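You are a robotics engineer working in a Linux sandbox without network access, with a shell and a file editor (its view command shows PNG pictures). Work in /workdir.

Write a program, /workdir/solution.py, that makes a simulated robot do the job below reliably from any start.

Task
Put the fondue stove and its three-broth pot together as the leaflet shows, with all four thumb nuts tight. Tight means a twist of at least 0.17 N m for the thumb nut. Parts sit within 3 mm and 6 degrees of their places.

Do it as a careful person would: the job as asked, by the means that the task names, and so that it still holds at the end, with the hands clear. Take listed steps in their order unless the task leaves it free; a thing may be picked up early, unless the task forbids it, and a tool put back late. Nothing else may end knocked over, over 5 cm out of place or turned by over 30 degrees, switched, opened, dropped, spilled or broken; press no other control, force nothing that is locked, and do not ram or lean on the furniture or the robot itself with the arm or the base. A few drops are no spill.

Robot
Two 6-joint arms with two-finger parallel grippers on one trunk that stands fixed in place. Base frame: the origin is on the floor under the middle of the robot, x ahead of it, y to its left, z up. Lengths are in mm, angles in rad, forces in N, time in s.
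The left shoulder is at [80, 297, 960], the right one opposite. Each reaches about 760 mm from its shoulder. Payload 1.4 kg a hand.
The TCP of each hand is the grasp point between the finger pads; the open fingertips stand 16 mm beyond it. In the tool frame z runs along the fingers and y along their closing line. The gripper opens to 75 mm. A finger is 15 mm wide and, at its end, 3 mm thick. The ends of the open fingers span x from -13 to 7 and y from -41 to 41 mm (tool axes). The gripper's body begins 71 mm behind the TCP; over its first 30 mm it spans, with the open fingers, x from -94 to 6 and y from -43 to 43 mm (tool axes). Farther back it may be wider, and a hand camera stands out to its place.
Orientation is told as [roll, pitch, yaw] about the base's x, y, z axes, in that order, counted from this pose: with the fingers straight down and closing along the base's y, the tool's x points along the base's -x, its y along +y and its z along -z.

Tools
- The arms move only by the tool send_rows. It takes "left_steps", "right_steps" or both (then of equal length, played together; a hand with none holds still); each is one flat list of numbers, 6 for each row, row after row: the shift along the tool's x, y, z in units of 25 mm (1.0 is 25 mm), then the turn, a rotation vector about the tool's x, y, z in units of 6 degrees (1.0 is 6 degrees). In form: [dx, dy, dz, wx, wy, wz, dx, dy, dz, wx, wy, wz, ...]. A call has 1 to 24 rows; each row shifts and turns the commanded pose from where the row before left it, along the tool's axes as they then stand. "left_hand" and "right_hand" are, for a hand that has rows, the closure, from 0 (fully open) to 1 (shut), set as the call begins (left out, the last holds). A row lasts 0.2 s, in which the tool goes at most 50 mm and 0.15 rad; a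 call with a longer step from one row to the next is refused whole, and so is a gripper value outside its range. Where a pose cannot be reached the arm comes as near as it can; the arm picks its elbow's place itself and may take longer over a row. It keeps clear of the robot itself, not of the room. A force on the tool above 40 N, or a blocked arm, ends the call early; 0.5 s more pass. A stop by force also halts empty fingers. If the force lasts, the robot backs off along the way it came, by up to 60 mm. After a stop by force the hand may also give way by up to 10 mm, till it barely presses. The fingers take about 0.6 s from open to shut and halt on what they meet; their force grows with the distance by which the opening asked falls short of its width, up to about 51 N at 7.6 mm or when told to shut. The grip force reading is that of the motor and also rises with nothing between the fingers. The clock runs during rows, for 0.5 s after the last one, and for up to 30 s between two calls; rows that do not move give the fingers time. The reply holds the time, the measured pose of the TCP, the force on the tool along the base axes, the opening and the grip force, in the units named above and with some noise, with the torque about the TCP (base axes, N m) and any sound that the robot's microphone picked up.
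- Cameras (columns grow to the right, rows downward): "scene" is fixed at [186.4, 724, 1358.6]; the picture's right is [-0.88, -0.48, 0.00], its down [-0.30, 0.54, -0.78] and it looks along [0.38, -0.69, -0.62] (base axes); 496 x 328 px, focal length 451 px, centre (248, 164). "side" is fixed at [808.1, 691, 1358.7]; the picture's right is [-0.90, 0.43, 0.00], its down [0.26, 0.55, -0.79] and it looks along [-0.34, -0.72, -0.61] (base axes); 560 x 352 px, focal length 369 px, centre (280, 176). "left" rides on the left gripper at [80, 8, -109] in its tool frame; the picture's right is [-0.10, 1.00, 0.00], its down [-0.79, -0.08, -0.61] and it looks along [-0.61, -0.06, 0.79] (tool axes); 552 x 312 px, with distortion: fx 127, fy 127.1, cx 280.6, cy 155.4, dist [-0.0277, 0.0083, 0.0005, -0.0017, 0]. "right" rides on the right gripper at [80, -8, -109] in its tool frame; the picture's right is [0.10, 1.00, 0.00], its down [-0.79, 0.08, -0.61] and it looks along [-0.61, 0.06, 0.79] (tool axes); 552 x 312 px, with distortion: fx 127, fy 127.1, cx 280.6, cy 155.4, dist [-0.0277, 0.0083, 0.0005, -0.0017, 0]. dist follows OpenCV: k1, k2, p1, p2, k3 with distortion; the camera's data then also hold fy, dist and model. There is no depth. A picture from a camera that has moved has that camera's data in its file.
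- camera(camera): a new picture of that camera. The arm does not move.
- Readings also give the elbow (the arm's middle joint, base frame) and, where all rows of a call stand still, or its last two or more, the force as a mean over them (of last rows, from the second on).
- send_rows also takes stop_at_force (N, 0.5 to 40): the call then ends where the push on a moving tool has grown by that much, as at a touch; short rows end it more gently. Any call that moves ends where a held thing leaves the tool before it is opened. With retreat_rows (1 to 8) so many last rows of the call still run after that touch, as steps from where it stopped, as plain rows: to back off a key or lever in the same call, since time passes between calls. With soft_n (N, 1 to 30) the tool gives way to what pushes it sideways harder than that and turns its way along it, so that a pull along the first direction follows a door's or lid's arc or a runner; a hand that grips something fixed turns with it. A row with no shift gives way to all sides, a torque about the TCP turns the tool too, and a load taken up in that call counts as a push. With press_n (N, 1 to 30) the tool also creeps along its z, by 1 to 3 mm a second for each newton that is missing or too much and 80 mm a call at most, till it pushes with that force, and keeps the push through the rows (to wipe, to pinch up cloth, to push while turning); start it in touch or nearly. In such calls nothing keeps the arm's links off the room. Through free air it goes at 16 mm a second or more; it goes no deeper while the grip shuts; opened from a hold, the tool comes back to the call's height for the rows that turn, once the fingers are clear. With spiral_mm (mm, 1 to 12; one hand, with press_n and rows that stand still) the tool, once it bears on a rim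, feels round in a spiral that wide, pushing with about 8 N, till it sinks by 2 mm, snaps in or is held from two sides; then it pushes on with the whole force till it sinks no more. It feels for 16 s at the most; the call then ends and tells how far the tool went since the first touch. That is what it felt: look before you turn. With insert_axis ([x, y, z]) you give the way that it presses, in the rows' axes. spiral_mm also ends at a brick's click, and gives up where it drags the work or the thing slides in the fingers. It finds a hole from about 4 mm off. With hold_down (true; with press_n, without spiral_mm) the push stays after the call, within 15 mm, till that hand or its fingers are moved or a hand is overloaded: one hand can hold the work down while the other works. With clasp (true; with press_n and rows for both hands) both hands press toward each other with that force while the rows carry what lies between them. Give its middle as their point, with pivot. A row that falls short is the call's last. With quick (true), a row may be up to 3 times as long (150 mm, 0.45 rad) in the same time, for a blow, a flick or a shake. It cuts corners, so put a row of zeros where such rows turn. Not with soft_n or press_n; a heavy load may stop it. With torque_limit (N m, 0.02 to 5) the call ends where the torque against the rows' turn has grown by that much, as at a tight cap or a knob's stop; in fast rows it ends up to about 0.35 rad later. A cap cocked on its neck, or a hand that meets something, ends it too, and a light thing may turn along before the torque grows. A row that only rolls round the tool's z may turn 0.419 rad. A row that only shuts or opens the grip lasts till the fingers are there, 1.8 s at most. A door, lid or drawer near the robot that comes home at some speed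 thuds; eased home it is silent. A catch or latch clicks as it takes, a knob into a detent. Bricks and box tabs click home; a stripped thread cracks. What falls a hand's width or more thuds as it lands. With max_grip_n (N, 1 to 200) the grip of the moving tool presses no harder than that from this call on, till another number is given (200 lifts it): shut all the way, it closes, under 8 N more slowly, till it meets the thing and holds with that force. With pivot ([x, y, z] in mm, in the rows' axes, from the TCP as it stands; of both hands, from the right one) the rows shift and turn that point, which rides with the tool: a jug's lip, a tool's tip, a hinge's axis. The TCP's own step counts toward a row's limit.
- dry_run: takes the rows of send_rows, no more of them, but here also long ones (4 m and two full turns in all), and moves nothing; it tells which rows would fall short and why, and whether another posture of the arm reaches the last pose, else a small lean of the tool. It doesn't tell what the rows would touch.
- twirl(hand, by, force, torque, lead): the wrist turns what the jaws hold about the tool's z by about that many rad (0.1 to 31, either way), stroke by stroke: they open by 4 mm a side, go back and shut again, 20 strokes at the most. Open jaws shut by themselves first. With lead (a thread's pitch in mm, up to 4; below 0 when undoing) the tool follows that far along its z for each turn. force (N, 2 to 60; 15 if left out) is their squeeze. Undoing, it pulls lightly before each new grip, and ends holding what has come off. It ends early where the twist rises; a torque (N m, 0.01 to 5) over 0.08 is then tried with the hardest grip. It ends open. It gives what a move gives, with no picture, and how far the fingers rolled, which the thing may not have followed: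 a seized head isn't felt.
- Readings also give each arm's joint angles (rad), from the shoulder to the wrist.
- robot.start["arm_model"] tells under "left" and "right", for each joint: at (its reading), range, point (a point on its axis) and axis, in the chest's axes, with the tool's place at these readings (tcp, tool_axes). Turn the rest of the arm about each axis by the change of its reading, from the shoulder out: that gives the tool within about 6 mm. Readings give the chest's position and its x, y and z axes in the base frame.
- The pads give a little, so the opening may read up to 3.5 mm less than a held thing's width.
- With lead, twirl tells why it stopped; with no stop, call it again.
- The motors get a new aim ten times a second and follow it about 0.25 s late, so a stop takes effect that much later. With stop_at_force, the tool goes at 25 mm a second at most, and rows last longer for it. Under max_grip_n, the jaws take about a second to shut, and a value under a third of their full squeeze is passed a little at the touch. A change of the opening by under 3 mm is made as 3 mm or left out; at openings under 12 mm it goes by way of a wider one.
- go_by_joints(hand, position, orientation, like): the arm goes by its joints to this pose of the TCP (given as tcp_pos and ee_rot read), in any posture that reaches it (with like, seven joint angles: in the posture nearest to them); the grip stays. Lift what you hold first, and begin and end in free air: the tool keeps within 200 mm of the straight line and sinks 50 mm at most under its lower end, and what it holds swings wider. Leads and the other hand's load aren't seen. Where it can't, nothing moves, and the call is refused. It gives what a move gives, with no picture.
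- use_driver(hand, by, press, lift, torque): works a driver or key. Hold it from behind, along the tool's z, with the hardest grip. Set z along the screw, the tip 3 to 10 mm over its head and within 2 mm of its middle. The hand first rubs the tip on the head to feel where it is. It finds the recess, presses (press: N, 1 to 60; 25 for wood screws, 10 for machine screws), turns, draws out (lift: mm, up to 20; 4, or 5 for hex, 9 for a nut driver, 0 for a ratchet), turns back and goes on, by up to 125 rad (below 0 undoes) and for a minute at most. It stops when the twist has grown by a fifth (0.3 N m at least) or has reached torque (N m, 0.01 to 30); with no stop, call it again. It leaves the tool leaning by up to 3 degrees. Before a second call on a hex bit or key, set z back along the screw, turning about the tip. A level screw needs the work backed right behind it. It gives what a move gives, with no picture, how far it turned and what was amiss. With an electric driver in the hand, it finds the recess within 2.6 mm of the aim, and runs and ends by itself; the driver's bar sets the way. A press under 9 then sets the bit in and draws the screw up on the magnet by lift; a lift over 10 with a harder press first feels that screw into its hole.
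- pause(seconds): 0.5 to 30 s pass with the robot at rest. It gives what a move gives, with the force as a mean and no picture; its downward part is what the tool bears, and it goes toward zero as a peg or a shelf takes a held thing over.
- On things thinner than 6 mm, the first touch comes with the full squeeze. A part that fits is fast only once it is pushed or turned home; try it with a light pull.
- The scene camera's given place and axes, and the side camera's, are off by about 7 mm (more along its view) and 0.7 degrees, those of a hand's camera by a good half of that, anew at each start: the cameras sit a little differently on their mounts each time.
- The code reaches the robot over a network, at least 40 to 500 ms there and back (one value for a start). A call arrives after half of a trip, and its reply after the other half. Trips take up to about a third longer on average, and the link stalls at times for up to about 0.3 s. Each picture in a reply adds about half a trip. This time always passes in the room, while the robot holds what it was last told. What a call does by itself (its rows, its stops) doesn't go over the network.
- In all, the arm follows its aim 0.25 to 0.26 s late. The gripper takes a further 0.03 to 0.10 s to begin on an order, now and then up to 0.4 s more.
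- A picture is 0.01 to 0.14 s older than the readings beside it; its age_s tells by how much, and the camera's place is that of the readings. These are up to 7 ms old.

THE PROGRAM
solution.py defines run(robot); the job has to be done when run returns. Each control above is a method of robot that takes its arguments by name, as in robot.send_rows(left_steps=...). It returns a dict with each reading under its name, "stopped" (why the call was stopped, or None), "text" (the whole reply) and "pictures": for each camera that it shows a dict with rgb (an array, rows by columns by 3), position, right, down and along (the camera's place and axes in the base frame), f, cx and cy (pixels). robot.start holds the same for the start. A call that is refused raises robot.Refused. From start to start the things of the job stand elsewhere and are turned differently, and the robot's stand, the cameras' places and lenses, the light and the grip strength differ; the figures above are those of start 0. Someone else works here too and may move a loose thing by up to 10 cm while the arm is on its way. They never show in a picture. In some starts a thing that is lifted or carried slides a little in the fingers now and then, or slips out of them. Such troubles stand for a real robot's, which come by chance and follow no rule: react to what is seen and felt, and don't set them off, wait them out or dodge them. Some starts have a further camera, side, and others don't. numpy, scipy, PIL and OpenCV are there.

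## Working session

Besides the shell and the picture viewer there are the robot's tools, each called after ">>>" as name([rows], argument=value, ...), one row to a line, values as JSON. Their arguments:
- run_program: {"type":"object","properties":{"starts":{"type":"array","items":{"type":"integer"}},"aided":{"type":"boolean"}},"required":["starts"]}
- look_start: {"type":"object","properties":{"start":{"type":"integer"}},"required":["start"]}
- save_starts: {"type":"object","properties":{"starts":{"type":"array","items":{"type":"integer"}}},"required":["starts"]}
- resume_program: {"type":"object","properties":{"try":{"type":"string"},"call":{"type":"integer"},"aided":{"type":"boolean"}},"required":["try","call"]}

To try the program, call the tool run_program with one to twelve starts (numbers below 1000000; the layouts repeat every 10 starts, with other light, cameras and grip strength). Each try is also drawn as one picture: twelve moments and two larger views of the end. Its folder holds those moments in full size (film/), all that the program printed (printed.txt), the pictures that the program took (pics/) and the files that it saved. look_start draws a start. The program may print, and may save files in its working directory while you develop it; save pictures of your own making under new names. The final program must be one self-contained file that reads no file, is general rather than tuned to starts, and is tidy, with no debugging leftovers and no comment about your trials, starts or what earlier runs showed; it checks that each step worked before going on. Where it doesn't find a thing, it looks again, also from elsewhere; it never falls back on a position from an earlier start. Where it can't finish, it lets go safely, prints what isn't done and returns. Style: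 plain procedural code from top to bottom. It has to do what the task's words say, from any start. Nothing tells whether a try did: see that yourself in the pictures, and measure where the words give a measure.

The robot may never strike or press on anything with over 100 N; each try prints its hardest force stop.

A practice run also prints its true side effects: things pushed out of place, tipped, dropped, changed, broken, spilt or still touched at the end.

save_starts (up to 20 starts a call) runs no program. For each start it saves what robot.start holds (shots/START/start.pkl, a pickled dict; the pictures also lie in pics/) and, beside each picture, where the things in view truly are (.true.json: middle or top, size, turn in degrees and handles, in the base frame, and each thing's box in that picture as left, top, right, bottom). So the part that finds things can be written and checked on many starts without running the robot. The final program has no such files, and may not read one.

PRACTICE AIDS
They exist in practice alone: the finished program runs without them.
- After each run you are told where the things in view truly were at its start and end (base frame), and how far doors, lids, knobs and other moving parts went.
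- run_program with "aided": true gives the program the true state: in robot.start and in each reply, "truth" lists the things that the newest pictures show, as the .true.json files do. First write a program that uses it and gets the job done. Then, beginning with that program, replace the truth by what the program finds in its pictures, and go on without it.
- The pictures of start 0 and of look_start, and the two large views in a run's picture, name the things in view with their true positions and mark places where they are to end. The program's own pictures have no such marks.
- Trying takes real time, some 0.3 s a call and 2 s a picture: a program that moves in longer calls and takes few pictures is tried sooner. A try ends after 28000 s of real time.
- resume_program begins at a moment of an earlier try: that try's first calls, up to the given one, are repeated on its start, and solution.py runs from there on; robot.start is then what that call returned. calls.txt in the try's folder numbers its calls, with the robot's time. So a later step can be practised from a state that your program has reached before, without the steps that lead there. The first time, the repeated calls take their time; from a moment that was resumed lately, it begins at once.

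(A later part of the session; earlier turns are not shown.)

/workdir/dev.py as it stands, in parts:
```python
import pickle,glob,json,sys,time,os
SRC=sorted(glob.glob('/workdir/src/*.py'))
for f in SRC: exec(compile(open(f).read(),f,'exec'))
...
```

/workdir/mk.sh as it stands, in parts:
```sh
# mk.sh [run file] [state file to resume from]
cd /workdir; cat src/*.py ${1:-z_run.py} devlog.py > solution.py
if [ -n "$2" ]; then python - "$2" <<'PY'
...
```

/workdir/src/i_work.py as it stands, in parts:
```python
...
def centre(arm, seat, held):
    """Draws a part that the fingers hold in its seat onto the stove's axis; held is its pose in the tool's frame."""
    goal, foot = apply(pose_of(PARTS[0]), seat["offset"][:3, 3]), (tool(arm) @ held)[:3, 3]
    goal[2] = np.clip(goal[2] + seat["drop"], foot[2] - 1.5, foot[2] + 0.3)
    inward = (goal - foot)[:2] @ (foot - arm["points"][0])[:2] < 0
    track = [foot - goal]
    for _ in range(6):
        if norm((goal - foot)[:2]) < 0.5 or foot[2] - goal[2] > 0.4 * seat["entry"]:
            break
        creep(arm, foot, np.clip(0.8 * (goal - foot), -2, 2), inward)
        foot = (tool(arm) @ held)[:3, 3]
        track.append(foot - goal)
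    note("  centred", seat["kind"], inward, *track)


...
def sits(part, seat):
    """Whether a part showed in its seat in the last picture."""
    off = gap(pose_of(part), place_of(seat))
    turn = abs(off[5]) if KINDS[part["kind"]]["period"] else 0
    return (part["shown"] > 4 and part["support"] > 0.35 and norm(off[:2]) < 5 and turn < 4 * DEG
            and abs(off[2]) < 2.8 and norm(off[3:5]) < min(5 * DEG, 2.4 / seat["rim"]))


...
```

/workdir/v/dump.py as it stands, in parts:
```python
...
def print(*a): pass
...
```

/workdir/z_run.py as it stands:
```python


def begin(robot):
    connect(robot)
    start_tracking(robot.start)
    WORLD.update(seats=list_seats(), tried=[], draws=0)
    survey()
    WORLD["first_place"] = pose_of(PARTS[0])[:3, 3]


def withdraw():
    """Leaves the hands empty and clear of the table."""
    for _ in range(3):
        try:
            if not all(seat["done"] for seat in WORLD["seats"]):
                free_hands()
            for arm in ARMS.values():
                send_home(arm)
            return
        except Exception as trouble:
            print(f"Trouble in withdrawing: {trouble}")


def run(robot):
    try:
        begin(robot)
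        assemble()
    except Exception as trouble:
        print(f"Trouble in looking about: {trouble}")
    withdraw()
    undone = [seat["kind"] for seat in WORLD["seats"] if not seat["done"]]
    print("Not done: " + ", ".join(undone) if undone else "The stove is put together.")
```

```bash
cd /workdir; cat src/a_math.py src/b0_solids.py; cat t13.py | head -40; cat t69.py
```

```text
import cv2
import numpy as np
from scipy import ndimage, sparse
from scipy.spatial import ConvexHull, cKDTree
from scipy.spatial.transform import Rotation

# ---------------------------------------------------------------- frames

DEG = np.pi / 180
UP = np.array([0.0, 0.0, 1.0])
TABLE = 740.0
FINGERS_DOWN = np.diag([-1.0, 1.0, -1.0])


def check(condition, trouble):
    if not condition:
        raise RuntimeError(trouble)


def rot(vector):
    vector = np.array(vector, float)
    return Rotation.from_rotvec(vector.reshape(-1, 3)).as_matrix().reshape(vector.shape + (3,))


def rotvec(matrix):
    return Rotation.from_matrix(matrix[..., :3, :3]).as_rotvec()


def frame(position=(0, 0, 0), axes=np.eye(3)):
    position = np.asarray(position, float)
    pose = np.zeros(np.broadcast_shapes(position.shape[:-1], axes.shape[:-2]) + (4, 4))
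    pose[..., :3, :3], pose[..., :3, 3], pose[..., 3, 3] = axes, position, 1
    return pose


def squared(axes):
    u, _, vt = np.linalg.svd(np.column_stack(axes))
    return u @ vt


def upright(x, y, z, yaw=0.0):
    return frame((x, y, z), rot(UP * yaw))


def inv(pose):
    return np.linalg.inv(pose)


def apply(pose, points):
    return np.asarray(points, float) @ pose[:3, :3].T + pose[:3, 3]


def nudged(pose, step):
    """The pose shifted by step[:3] and turned about its own origin by step[3:], in base axes."""
    return frame(pose[..., :3, 3] + step[..., :3], rot(step[..., 3:]) @ pose[..., :3, :3])


def gap(pose, other):
    """The step that nudges other onto pose."""
    turn = pose[..., :3, :3] @ np.swapaxes(other[..., :3, :3], -1, -2)
    return np.concatenate([pose[..., :3, 3] - other[..., :3, 3], rotvec(turn)], -1)


def shifted(pose, shift):
    return frame(pose[..., :3, 3] + shift, pose[..., :3, :3])


def skew(vector):
    return np.cross(np.eye(3), vector)


def adjoint(pose):
    """Takes a small shift and turn in a pose's own axes to the same motion about the base frame's origin."""
    axes = pose[:3, :3]
    return np.block([[axes, skew(pose[:3, 3]) @ axes], [np.zeros((3, 3)), axes]])


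def yaw_of(pose):
    return np.arctan2(pose[1, 0] - pose[0, 1], pose[0, 0] + pose[1, 1])


def lean_of(pose):
    return np.arccos(np.clip(pose[..., 2, 2], -1, 1))


def wrap(angle, period=2 * np.pi):
    return (angle + period / 2) % period - period / 2


def norm(vectors):
    return np.linalg.norm(vectors, axis=-1)


def unit(vectors):
    return vectors / np.maximum(norm(vectors), 1e-9)[..., None]


def heading(angle):
    return np.stack([np.cos(angle), np.sin(angle), np.zeros_like(angle, float)], -1)


def bearing(vectors):
    return np.arctan2(vectors[..., 1], vectors[..., 0])


def aimed(course, tilt):
    """The tool's axes with the jaws closing level and the fingers leaning by tilt toward the course."""
    course, tilt = np.broadcast_arrays(course, tilt)
    return rot(np.multiply.outer(course, UP)) @ rot(np.multiply.outer(tilt, [0, -1, 0])) @ FINGERS_DOWN

# ---------------------------------------------------------------- shapes
# A look has a colour, on a table of brightness 160, and spreads of log brightness and of two hues.
# The first four are vague: they may be brighter or darker than what lies beside them.

LOOKS = {"unknown": ((100, 100, 100), (9, 9, 9)), "blind": ((100, 100, 100), (9, 9, 9)),
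         "mirror": ((105, 105, 112), (0.9, 0.07, 0.09)), "rod": ((105, 105, 112), (0.9, 0.07, 0.09)),
         "table": ((160, 160, 157), (0.6, 0.06, 0.08)), "black": ((30, 30, 31), (0.5, 0.12, 0.12)),
         "finger": ((40, 40, 40), (0.5, 0.12, 0.12)), "slate": ((82, 85, 90), (0.4, 0.06, 0.07)),
         "steel": ((108, 108, 115), (0.55, 0.05, 0.07)), "shade": ((44, 44, 47), (0.9, 0.06, 0.08)),
         "pit": ((10, 10, 10), (0.8, 0.15, 0.15)),
         "dim": ((84, 84, 91), (0.55, 0.05, 0.07)), "blue": ((42, 72, 118), (0.6, 0.25, 0.35)),
         "paste": ((65, 140, 205), (0.5, 0.2, 0.25)), "brass": ((108, 85, 37), (0.6, 0.12, 0.22)),
         "wood": ((108, 81, 57), (0.5, 0.1, 0.14)), "hole": ((45, 32, 18), (0.9, 0.3, 0.4)),
         "red": ((100, 47, 45), (0.5, 0.35, 0.2)), "cream": ((120, 114, 99), (0.5, 0.07, 0.08))}
LOOK = {name: k for k, name in enumerate(LOOKS)}
VAGUE = np.arange(len(LOOKS)) < 4
COLOURS, SPREADS = np.array(list(LOOKS.values())).swapaxes(0, 1)


def lathe(profile, looks, at=(0, 0)):
    """A turned solid: its profile of (radius, height) runs outward below and upward outside."""
    profile = np.array(profile, float)
    low, high = profile[:, 1].min(), profile[:, 1].max()
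    at = np.array([at[0], at[1], 0.0])
    circles = profile[:-1] if np.all(profile[0] == profile[-1]) else profile
    return {"profile": profile, "at": at, "circles": circles[circles[:, 0] > 0],
            "looks": np.array([LOOK[name] for name in looks]),
            "middle": at + UP * (low + high) / 2, "reach": np.hypot(profile[:, 0].max(), (high - low) / 2)}


def block(corners, look):
    """A convex solid round its corners."""
    corners = np.array(corners, float)
    hull = ConvexHull(corners)
    edges = [corners[np.delete(face, j)] for k, face in enumerate(hull.simplices)
             for j, other in enumerate(hull.neighbors[k])
             if other > k and hull.equations[k, :3] @ hull.equations[other, :3] < 0.9999]
    middle = corners.mean(0)
    return {"planes": np.unique(hull.equations.round(6), axis=0), "edges": edges, "corners": corners,
            "looks": np.array([LOOK[look]]), "middle": middle, "reach": norm(corners - middle).max()}


def slab(middle, half, look, yaw=0.0):
    signs = np.array([(x, y, z) for x in (-1, 1) for y in (-1, 1) for z in (-1, 1)])
    return block(apply(upright(*middle, yaw), signs * half), look)
import re,traceback as _tb
exec(open('dev.py').read())
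O=[]
def err(P): return P[:2,3]
def print_(*a): pass
def note(*a): O.append(' '.join(str(np.round(x).astype(int)) if isinstance(x,np.ndarray) else str(x) for x in a).replace('cost ','').replace('tilt ','t').replace('right','R').replace('left','L'))
def elbow(arm,P): return solve(arm,P)[0][2]/DEG
def pick(plan):
    O[-1]+=' e%.0f/%.0f'%(elbow(plan['arm'],pose_of(plan['part'])@plan['grip']),elbow(plan['arm'],plan['goal']@plan['grip']))
    plan['arm']['load_']=plan['part']
def put(arm,seat): arm['load_'].update(carrier=PARTS[0],offset=seat['offset'].copy(),seat=seat)
def set_down(arm,spot): arm['load_'].update(offset=spot)
def shove(plan): plan["part"]["offset"]=shifted(plan["part"]["offset"],plan["path"][-1]*[.9,.9,0])
def tighten(nut):
    p=best_strokes(nut);O.append(f"[{p['arm']['name'][0]} span {p['span']/DEG:.0f} t{np.arccos(-p['grip'][2,2])/DEG:.0f} c{p['cost']:.1f} e{min(elbow(p['arm'],P) for P in arc(nut,p['grip'],0,p['span'],.1)+[turning_pose(nut)@p['grip']]):.0f}]" if np.isfinite(p['cost']) else '[NONE]')
def free_hands(): pass
def search(): pass
def review(): pass
def true_up(seat): pass
def grasp(part,arm,grip,op):
    part['offset']=shifted(part['offset'],np.array([float(x) for x in O[-1].split('[')[-1][:-1].split()]));raise RuntimeError('')
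def setup(i):
    R=Replay([(0,0,pickle.load(open(f'shots/{i}/start.pkl','rb')))]);connect(R);start_tracking(R.start);O.clear()
    for k,P in truth(i): PARTS.append(enlist(dict(kind=k,shape=SHAPES[k],carrier=None,offset=P,found=True,seat=None),np.zeros(6)))
    pts=np.concatenate([apply(pose_of(p),SKINS[p['kind']]) for p in PARTS]);WORLD.update(patch=(pts.min(0),pts.max(0)),hull=ConvexHull(pts[:,:2]).equations)
    WORLD.update(seats=list_seats(), tried=[], draws=0, first_place=pose_of(PARTS[0])[:3, 3])
    if len(named('nut'))<4: WORLD['seats'].pop(13)
if __name__=='__main__':
  for i in map(int,sys.argv[1:]):
    t0=time.time();setup(i);_p=print;print=print_;assemble();print=_p
    print(i,'| '.join(re.sub(r'^fit (\w\w\w)\w* \[.*?\]',r'\1',o) for o in O),f'{time.time()-t0:.0f}s',flush=True)
# t69.py state.pkl [file]: smoke test on an ideal, blind robot
import sys,pickle,copy,numpy as np,traceback
from scipy.spatial.transform import Rotation
src=open(sys.argv[2] if len(sys.argv)>2 else 'solution.py').read().replace("_pickle.dump","(lambda *a:0)").replace("open(f'state_{len(_LOG) - 1 + _BASE}.pkl', 'wb')","0").replace("open(f'fn_{len(_LOG) - 1 + _BASE}.pkl', 'wb')","0")
G={};exec(compile(src,'solution.py','exec'),G);globals().update({k:v for k,v in G.items() if not k.startswith('__')})
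w,a,c,p=pickle.load(open(sys.argv[1],'rb'));WORLD.update(w);ARMS.update(a);CAMERAS.update(c);PARTS[:]=p
for q in PARTS: q['shape']=SHAPES[q['kind']]
for s in WORLD['seats']: s.update(SEATS[s['kind']],shifts=0)
G['DEAD_BANDS'][:]=0
for arm in ARMS.values(): arm['sag'][:]=0;arm['adrift']=True
rng=np.random.default_rng(0)
class Fake:
    Refused=KeyError
    def __init__(s): s.P={n:forward(A,A['angles'])[0] for n,A in ARMS.items()};s.w={n:75 for n in ARMS};s.k=0
    def reply(s,stopped=None):
        r=dict(stopped=stopped,text='')
        for n,A in ARMS.items():
            q=inverse(A,s.P[n],A['angles'])[0]
            r.update({n+'_tcp_pos':s.P[n][:3,3],n+'_ee_rot':Rotation.from_matrix(s.P[n][:3,:3]@FINGERS_DOWN.T).as_euler('xyz'),n+'_joint angles':np.insert(q,2,0),n+'_gripper_width':s.w[n],n+'_ft_force':[0,0,0],n+'_moment':[0,0,0],n+'_grasp_force':0})
        return r
    def go_by_joints(s,hand,position,orientation,like): s.P[hand]=frame(position,Rotation.from_euler('xyz',orientation).as_matrix()@FINGERS_DOWN);return s.reply()
    def send_rows(s,**k):
        for n,A in ARMS.items():
            if 'torque_limit' in k and any(q.get('turned',0)>6 and norm(middle_of(q)-tool(A)[:3,3])<20 for q in named('nut')): return s.reply('torque')
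            for r in np.reshape(k.get(n+'_steps',[]),(-1,6)): s.P[n]=s.P[n]@frame(r[:3]*25,rot(r[3:]*6*DEG))
            if n+'_hand' in k:
                o=75*(1-k[n+'_hand']);P=tool(A)[:3,3]
                near=min(PARTS,key=lambda q:norm(apply(pose_of(q),SKINS[q['kind']])-P).min()+(20 if 'wall' not in GRIPS[q['kind']] and q['kind']!='base' and norm(middle_of(q)[:2]-P[:2])>22 and not lying(q) else 0)-25*(q is WORLD.get('target')))
                s.w[n]=max(o,GRIPS[near['kind']]['width']) if o in(0,) or abs(o-20)<.1 and near['kind']=='nut' else o
        return s.reply()
_ap=G['approach']
def ap(part,*a): WORLD['target']=part;_ap(part,*a);WORLD['target']=part
G['approach']=ap
def look(name,*a):
    for q in PARTS: q.update(support=.9,shown=50)
    return {}
_g=G['gauge']
def g(parts):
    r=_g(parts);s=due_seat()
    if not s['shifts']:
        for q in parts: q['offset']=shifted(q['offset'],np.array([2.5,1,0]))
        return 3
    return r
G.update(look=look,regain=lambda *a,**k:None,gauge=g,note=lambda *a:print(*a) if not str(a[0]).startswith(' ') or 'centred' in a[0] else None,truth_near=lambda *a:None,look_for=lambda part,*a:reset(part,shifted(STANDING,middle_of(part)*[1,1,0]),doubts(1,0,0,1)))
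if '_LOG' in G: G['_LOG'].append(('start',{},{}))
WORLD['robot']=Fake();take_readings(WORLD['robot'].reply())
G['assemble']();G['withdraw']();print([s['kind'] for s in WORLD['seats'] if not s['done']])
```

```bash
cd /workdir; export OMP_NUM_THREADS=1 OPENBLAS_NUM_THREADS=1; (python t13.py 2 3 4 0 6 > v/p1.txt 2>&1 &) ; cat > strip.py <<'E'
# makes the final file from src: no notes, no helpers that only notes use
import ast,glob,re,sys
text=''.join(open(f).read() for f in sorted(glob.glob('src/*.py'))+['z_run.py'])
lines=text.split('\n');drop=set()
def is_note(s): return isinstance(s,ast.Expr) and isinstance(s.value,ast.Call) and getattr(s.value.func,'id','')=='note'
for node in ast.walk(ast.parse(text)):
    if is_note(node) or isinstance(node,ast.FunctionDef) and node.name in('state','where'):
        drop|=set(range(node.lineno-1,node.end_lineno))
text='\n'.join(l for k,l in enumerate(lines) if k not in drop and l.strip() not in('track = [foot - goal]','track.append(foot - goal)'))
text=re.sub(r'\n{4,}','\n\n\n',text)
text=re.sub(r'\n+(# -{20,} )',r'\n\n\n\1',text)
text=open('head.txt').read()+text.rstrip('\n')+'\n'
open(sys.argv[1] if len(sys.argv)>1 else 'final.py','w').write(text)
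E
cat > head.txt <<'E'
"""Puts the fondue stove and its three-broth pot together, in the order of the leaflet.

The hands' cameras find the parts by the edges of their known shapes, and keep track of them and of the arms' errors.
For each seat in turn a grip is planned, the part is fetched and fed in, and a picture tells whether it sits.
The thumb nuts are turned down stroke by stroke till their twist stops the wrist. After a mishap the hands are freed,
what is lost is sought, and the step is taken up again. Lengths are in mm and angles in rad.
"""

E
python strip.py; python -m pyflakes final.py; wc final.py; awk 'length>125' final.py | wc -l;  awk 'length>120' final.py | wc -l; python - <<'E'
import ast,re
s=open('/workdir/final.py').read();t=ast.parse(s)
names=[n.name for n in t.body if isinstance(n,ast.FunctionDef)]+[x.id for n in t.body if isinstance(n,ast.Assign) for tg in n.targets for x in ast.walk(tg) if isinstance(x,ast.Name)]
used=[n.id for n in ast.walk(t) if isinstance(n,ast.Name) and isinstance(n.ctx,ast.Load)]
print('unused',[n for n in names if n not in used]);print('twice',{n for n in names if names.count(n)>1})
for f in t.body:
    if isinstance(f,ast.FunctionDef):
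        st={n.id for n in ast.walk(f) if isinstance(n,ast.Name) and isinstance(n.ctx,ast.Store)}|{a.arg for a in f.args.args};ld={n.id for n in ast.walk(f) if isinstance(n,ast.Name) and isinstance(n.ctx,ast.Load)}
        if st-ld-{'_'}: print(f.name,'unused locals',st-ld-{'_'})
        if st&set(names): print(f.name,'shadows',st&set(names))
import builtins
allst={n.id for n in ast.walk(t) if isinstance(n,ast.Name) and isinstance(n.ctx,ast.Store)}|{a.arg for n in ast.walk(t) if isinstance(n,ast.arguments) for a in n.args+[x for x in (n.vararg,n.kwarg) if x]}|{n.name for n in ast.walk(t) if isinstance(n,(ast.FunctionDef,ast.ExceptHandler))}
print('undefined',set(used)-allst-set(dir(builtins)))
keys=re.findall(r'\["(\w+)"\]|get\("(\w+)"|pop\("(\w+)"',s);keys={a or b or c for a,b,c in keys}
setk=set(re.findall(r'"(\w+)":',s))|set(re.findall(r'[(, ](\w+)=',s))
print('keys set but never read',sorted(k for k in set(re.findall(r'"(\w+)":',s)) if k not in keys))
print([ (k,s.count('"%s"'%k)) for k in ('score','told','adrift','hunch','came_from','middle','local','size','edges','reach')])
E
python -c "import black" ; python -c "import yapf"; python -c "import autopep8"
```

```text
  2398  15016 115838 final.py
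26
56
unused ['yaw_of', 'run']
twice set()
block shadows {'look'}
slab shadows {'look'}
mirrored shadows {'look'}
trace shadows {'look'}
expected_edges shadows {'look'}
learn_sag shadows {'travel'}
age_play shadows {'least'}
rate shadows {'look'}
find shadows {'least'}
strain shadows {'lower'}
pose_costs shadows {'rise'}
place_costs shadows {'rise'}
high_way shadows {'rise'}
route shadows {'rise'}
fits_better shadows {'least'}
sink shadows {'play'}
undefined {'Rotation', 'ConvexHull', 'ndimage', 'cKDTree', 'sparse', 'cv2', 'np'}
keys set but never read ['_hand', '_steps', 'blue', 'cover', 'cup', 'dish', 'divider', 'finger', 'guard', 'left', 'leg', 'local', 'park', 'paste', 'pot', 'ring', 'shade', 'shove', 'slate', 'snuffer', 'tin']
[('score', 1), ('told', 5), ('adrift', 5), ('hunch', 2), ('came_from', 2), ('middle', 8), ('local', 1), ('size', 4), ('edges', 3), ('reach', 3)]
python3.13: No module named pyflakes
Traceback (most recent call last):
  File "<string>", line 1, in <module>
    import black
ModuleNotFoundError: No module named 'black'
Traceback (most recent call last):
  File "<string>", line 1, in <module>
    import yapf
ModuleNotFoundError: No module named 'yapf'
Traceback (most recent call last):
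  File "<string>", line 1, in <module>
    import autopep8
ModuleNotFoundError: No module named 'autopep8'
```

```bash
cd /workdir; awk 'length>120 {print FILENAME":"FNR": "$0}' src/*.py z_run.py | grep -v "note(" ; grep -n '"told"' src/*.py; grep -n "local" src/c_see.py; cat ed.py
```

```text
src/b1_shapes.py:19:     "leg": [lathe([(4.4, 0), (10.3, 0), (10.8, 0.5), (10.8, 79.5), (10.3, 80), (4.4, 80), (4.4, 0)], ["wood"] * 5 + ["hole"])],
src/b1_shapes.py:23:     "nut": [lathe([(3, 0), (11.3, 0), (12.5, 1.2), (12.5, 11.8), (11.3, 13), (3, 13), (3, 0)], ["brass"] * 5 + ["hole"])],
src/b1_shapes.py:29:     "guard": [lathe([(63, 0), (66, 0), (66, 7.5), (72, 9), (47, 13), (47, 23), (43.5, 23), (43.5, 7.5), (63, 7.5), (63, 0)],
src/b1_shapes.py:37: FINGERS = {side: mirrored(FINGER_TIP + FINGER_WAIST, side, "finger") + mirrored(FINGER_WAIST + FINGER_ROOT, side, "finger")
src/b1_shapes.py:41: HAND_CAMERA = {side: [block(apply(frame((86.7, 8 * side, -117.7), rot((0, -0.66, 0))), slab((0, 0, 0), (15, 15, 15), "blind")["corners"]),
src/d_arm.py:23:             "range": np.array(model["range"])[JOINTS].T, "tool": chest @ frame(model["tcp"], squared(model["tool_axes"])),
src/d_arm.py:72:         arm["angles"] = inverse(arm, frame(reply[name + "_tcp_pos"], axes), np.array(reply[name + "_joint angles"])[JOINTS])[0]
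src/d_arm.py:77:     """The pose that the robot was last told to hold. After a stop that isn't known, and a move by the joints sets it anew."""
src/e_track.py:194:             thing["support"] = (worth * (weights[own] > 0.3 * worth) * (abs(misses[own]) < 1)).sum() / max(worth.sum(), 1e-9)
src/f_find.py:13:     return np.concatenate([np.log((colours[..., :1] + 8) / (table + 8)), colours[..., 1:] / (colours[..., :1] + 12)], -1)
src/f_find.py:76:     return norm(np.maximum(np.abs(offsets @ pose_of(part)[:3, :3]) - foot, 0)) if part["kind"] == "base" else norm(offsets) - foot
src/f_find.py:84:     scores = np.max([vote(views, body, upright(0, 0, 0, yaw) @ rest, shifts) for yaw in yaws_of(0 if plain else period, 12)], 0)
src/f_find.py:106:     """Where a part would come to rest on the others: its poses for various leans, each with the shifts that go with it."""
src/f_find.py:109:     relief = (eye[2] - trace(scene_for({"fingers": []}), eye, unit(ground - eye))[0]).reshape(len(np.unique(ground[:, 1])), -1)
src/f_find.py:119:     return [(pose, shifts[own] + np.outer(height[own], UP)) for pose, height, own in zip(poses, heights, rests) if own.any()]
src/f_find.py:182:         seekers.append((seek(part, views, (x - 4, y - 4), (x + 4, y + 4), upright(0, 0, z), period, named(kind)), 1, PARTS[0]))
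src/f_find.py:201:         finds = [(trust * score, pose, carrier) for seeker, trust, carrier in seekers[part["kind"]] for score, pose in [next(seeker)]]
src/g_plan.py:26:     blocks = [block(solid["corners"] + (0, side * opening / 2, 0), "blind") for side in (-1, 1) for solid in FINGERS[side]]
src/g_plan.py:62:         cost[near] = np.where((miss < 0.3) & (slack > 6) & (room > 3), 12 * np.exp(-slack / 16) + 3 * np.exp(-room / 8), np.inf)
src/g_plan.py:73:     """The cost of coming near the ground or the robot's stand, or of reaching out beyond the patch where the parts lay."""
src/g_plan.py:74:     tips, hand = (poses[:, None, :3, 3] + np.concatenate([solid["corners"] for solid in solids]) @ np.swapaxes(poses[:, :3, :3], 1, 2)
src/g_plan.py:99:     cost[possible] += trespass(poses[possible], blocks) + np.where(spare > 0, weights * np.exp(-np.abs(spare) / 4), np.inf).sum(1)
src/g_plan.py:113:     """The TCP's poses round a point on the table, with the shut fingertips just behind an edge that lies so far beyond it.
src/g_plan.py:130:     "tin": dict(holds=grips_of(dict(low=22, top=33), np.radians([-115, -90, -65, -45, -40, -35, 45, 50, 55, 65, 90, 115])),
src/g_plan.py:132:     "leg": dict(holds=grips_of(dict(low=52, top=63), np.radians([-80, -70, -60, -50, -40, -30, 30, 40, 50, 55, 60, 65])),
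src/g_plan.py:143:     return part["kind"] == "nut" and on_stove(part) and norm(np.abs(part["offset"][:3, 3]) - (67, 67, NUT_DOWN - 2)) < 5.2
src/g_plan.py:152:     return sum(2 * np.exp(-(norm((poses - tried)[..., :3, 3]) / 25) ** 2 - (norm((poses - tried)[..., :3, 2]) / 0.25) ** 2)
src/g_plan.py:190:             plans.append({"cost": cost.min(), "move": "park", "part": part, "arm": ARMS[name], "grip": best_of(holds, cost),
src/g_plan.py:229:     cells = np.stack(np.meshgrid(range(len(line)), range(-7, 8), range(min(steps, 0), max(steps, 0) + 7)), -1).reshape(-1, 3)
src/g_plan.py:233:     graph = sparse.csr_matrix((norm(cells[pairs[0]] - cells[pairs[1]]) * cost[pairs].mean(0), tuple(pairs)), (len(cells),) * 2)
src/g_plan.py:253:     """A track of joint angles to the goal, as clear of the parts as can be. What is out of reach on the way is cut short."""
src/g_plan.py:304:     A nut may also rest on the ring: up there a hand can lie flatter than on the table, and so reaches farther with it."""
src/g_plan.py:314:             plans[-1]["cost"] += best_transfer(part, holds, turned, places, goal, period)["cost"] + 1 + RING_PREMIUM * (spot[2] > 0)
src/g_plan.py:354:         yield {"cost": cost.min(), "move": "shove", "part": part, "arm": ARMS[name], "grip": best_of(grips, cost), "path": path}
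src/g_plan.py:358:     """The cheapest way to push over a nut that stands on its rim; if that can be, so that its lower face comes on top."""
src/g_plan.py:379:             plans += pushes(leg, tip + 11 * UP, [-11 * UP, (5 + lengths[gains.argmax()]) * way - 11 * UP], 10 - gains.max() / 4)
src/g_plan.py:389:             places = {name: cost + 20 * np.abs((goal @ holds)[..., 2, 1]) for name, cost in place_costs(nut, holds, goal, 45).items()}
src/g_plan.py:410:     stands = [shifted(STANDING, spot) for spot in free_spots(part, reach_of(part) + 3, lambda spots: stretch_cost(spots, picks, 520))]
src/g_plan.py:413:     for spot in free_spots(part, 42, lambda spots: stretch_cost(spots, picks, 330))[:4] if cheapest(plans)["cost"] > 12 else ():
src/g_plan.py:424:     """The cheapest next move of one of the parts toward a seat: straight there, by way of the table or nearer on a hook."""
src/g_plan.py:447:     """The cheapest way to take away a part, with a foot of at most that radius, that stands in the way of the next move."""
src/g_plan.py:493:             plans.append({"cost": total.min(), "arm": ARMS[name], "span": COURSES[count - 1], "grip": best_of(HOLDS["nut"], total)})
src/h_survey.py:10: PLAINEST_FIRST = [("base", "pot", "ring"), ("tin", "cover", "cup", "leg"), ("dish", "guard", "snuffer", "nut", "divider")]
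src/h_survey.py:31:             part = {"kind": kind, "shape": SHAPES[kind], "carrier": None, "offset": np.eye(4), "found": False, "seat": None}
src/h_survey.py:69:     """Whether a part shows at least so well in a view at the pose just given to it; if not, all is set back as it was earlier."""
src/h_survey.py:100:     """Tries whether the pot's handles fit a view clearly better if it is turned by more than their edges can be followed."""
src/h_survey.py:112:     """From afar, a nut on its rim looks much like one that lies flat. Tells whether a close view shows the other of the two."""
src/h_survey.py:123:     """A fallen tin has one outline from both ends, but its paste is paler than its rim. Turns it round if it was mistaken."""
src/i_work.py:25:         check(part["kind"] != "tin" or not lying(part) or not shows_other_end(part, view), "the tin lies the other way round")
src/i_work.py:74:     grasp(part, arm, inv(pose_of(part)) @ swung(part, grip, slant) @ grip, GRIPS[part["kind"]]["opening"] + 40 * abs(slant))
src/i_work.py:244:     """Lowers the held part into the mouth of its seat, feeling round where it meets the rim. Tells whether it went in."""
src/i_work.py:269:     """Lets the held part down in its seat to just above its place, or till it binds. Tells whether it stayed in the seat."""
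src/i_work.py:304:     """Gets the held part into its seat; where it catches, it is lifted and tried close by. Tells whether it is well in."""
src/i_work.py:380:     """The play in the seats of a stack adds up: shifts the stack by one of its parts till it is near the stove's axis."""
src/i_work.py:487:         seat["offset"] = inv(pose_of(PARTS[0])) @ frame(apply(pose_of(PARTS[0]), seat["offset"][:3, 3]), plan["goal"][:3, :3])
src/i_work.py:545:     return [{"bevel": 0, "drop": 0.08 * facts["entry"], **facts, "kind": kind, "done": False, "shifts": 0, "offset": upright(*spot, facts["height"], facts.get("yaw", 0))}
src/c_see.py:12:    return {"pose": pose, "told": pose.copy(), "rgb": rgb, "tones": cv2.GaussianBlur(tones(rgb), (0, 0), 0.6),
src/d_arm.py:87:            arm["told"] = forward(arm, arm["angles"])[0]
src/d_arm.py:88:    return arm["told"]
src/d_arm.py:109:    arm["told"] = pose
src/d_arm.py:125:    lag = inverse(arm, arm["told"], arm["angles"])[0] - arm["angles"] - arm["sag"]
38:    local = apply(inv(view["pose"] if pose is None else pose), points)
39:    pixels = distort(view, local[..., :2] / np.maximum(local[..., 2:], 1.0)) * view["focal"] + view["centre"]
40:    return np.where(local[..., 2:] > 5, pixels, -1e4)
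147:    local, world, ahead, index = [], [], [], []
152:        local.append(points)
156:    local, world, ahead, index = map(np.concatenate, (local, world, ahead, index))
159:    local, world, ahead, index, pixels = (a[keep] for a in (local, world, ahead, index, pixels))
176:    edges = {"local": local, "world": world, "thing": index, "pixel": pixels, "normal": normals,
def sub(f, a, b):
    f='src/'+f+'.py' if '.' not in f else f
    s = open(f).read(); assert s.count(a) == 1, (f, a, s.count(a)); open(f, 'w').write(s.replace(a, b))
def between(f, start, end, new):
    f='src/'+f+'.py' if '.' not in f else f
    s = open(f).read(); i = s.index(start); j = s.index(end, i) if end else len(s); open(f, 'w').write(s[:i] + new + s[j:])
```

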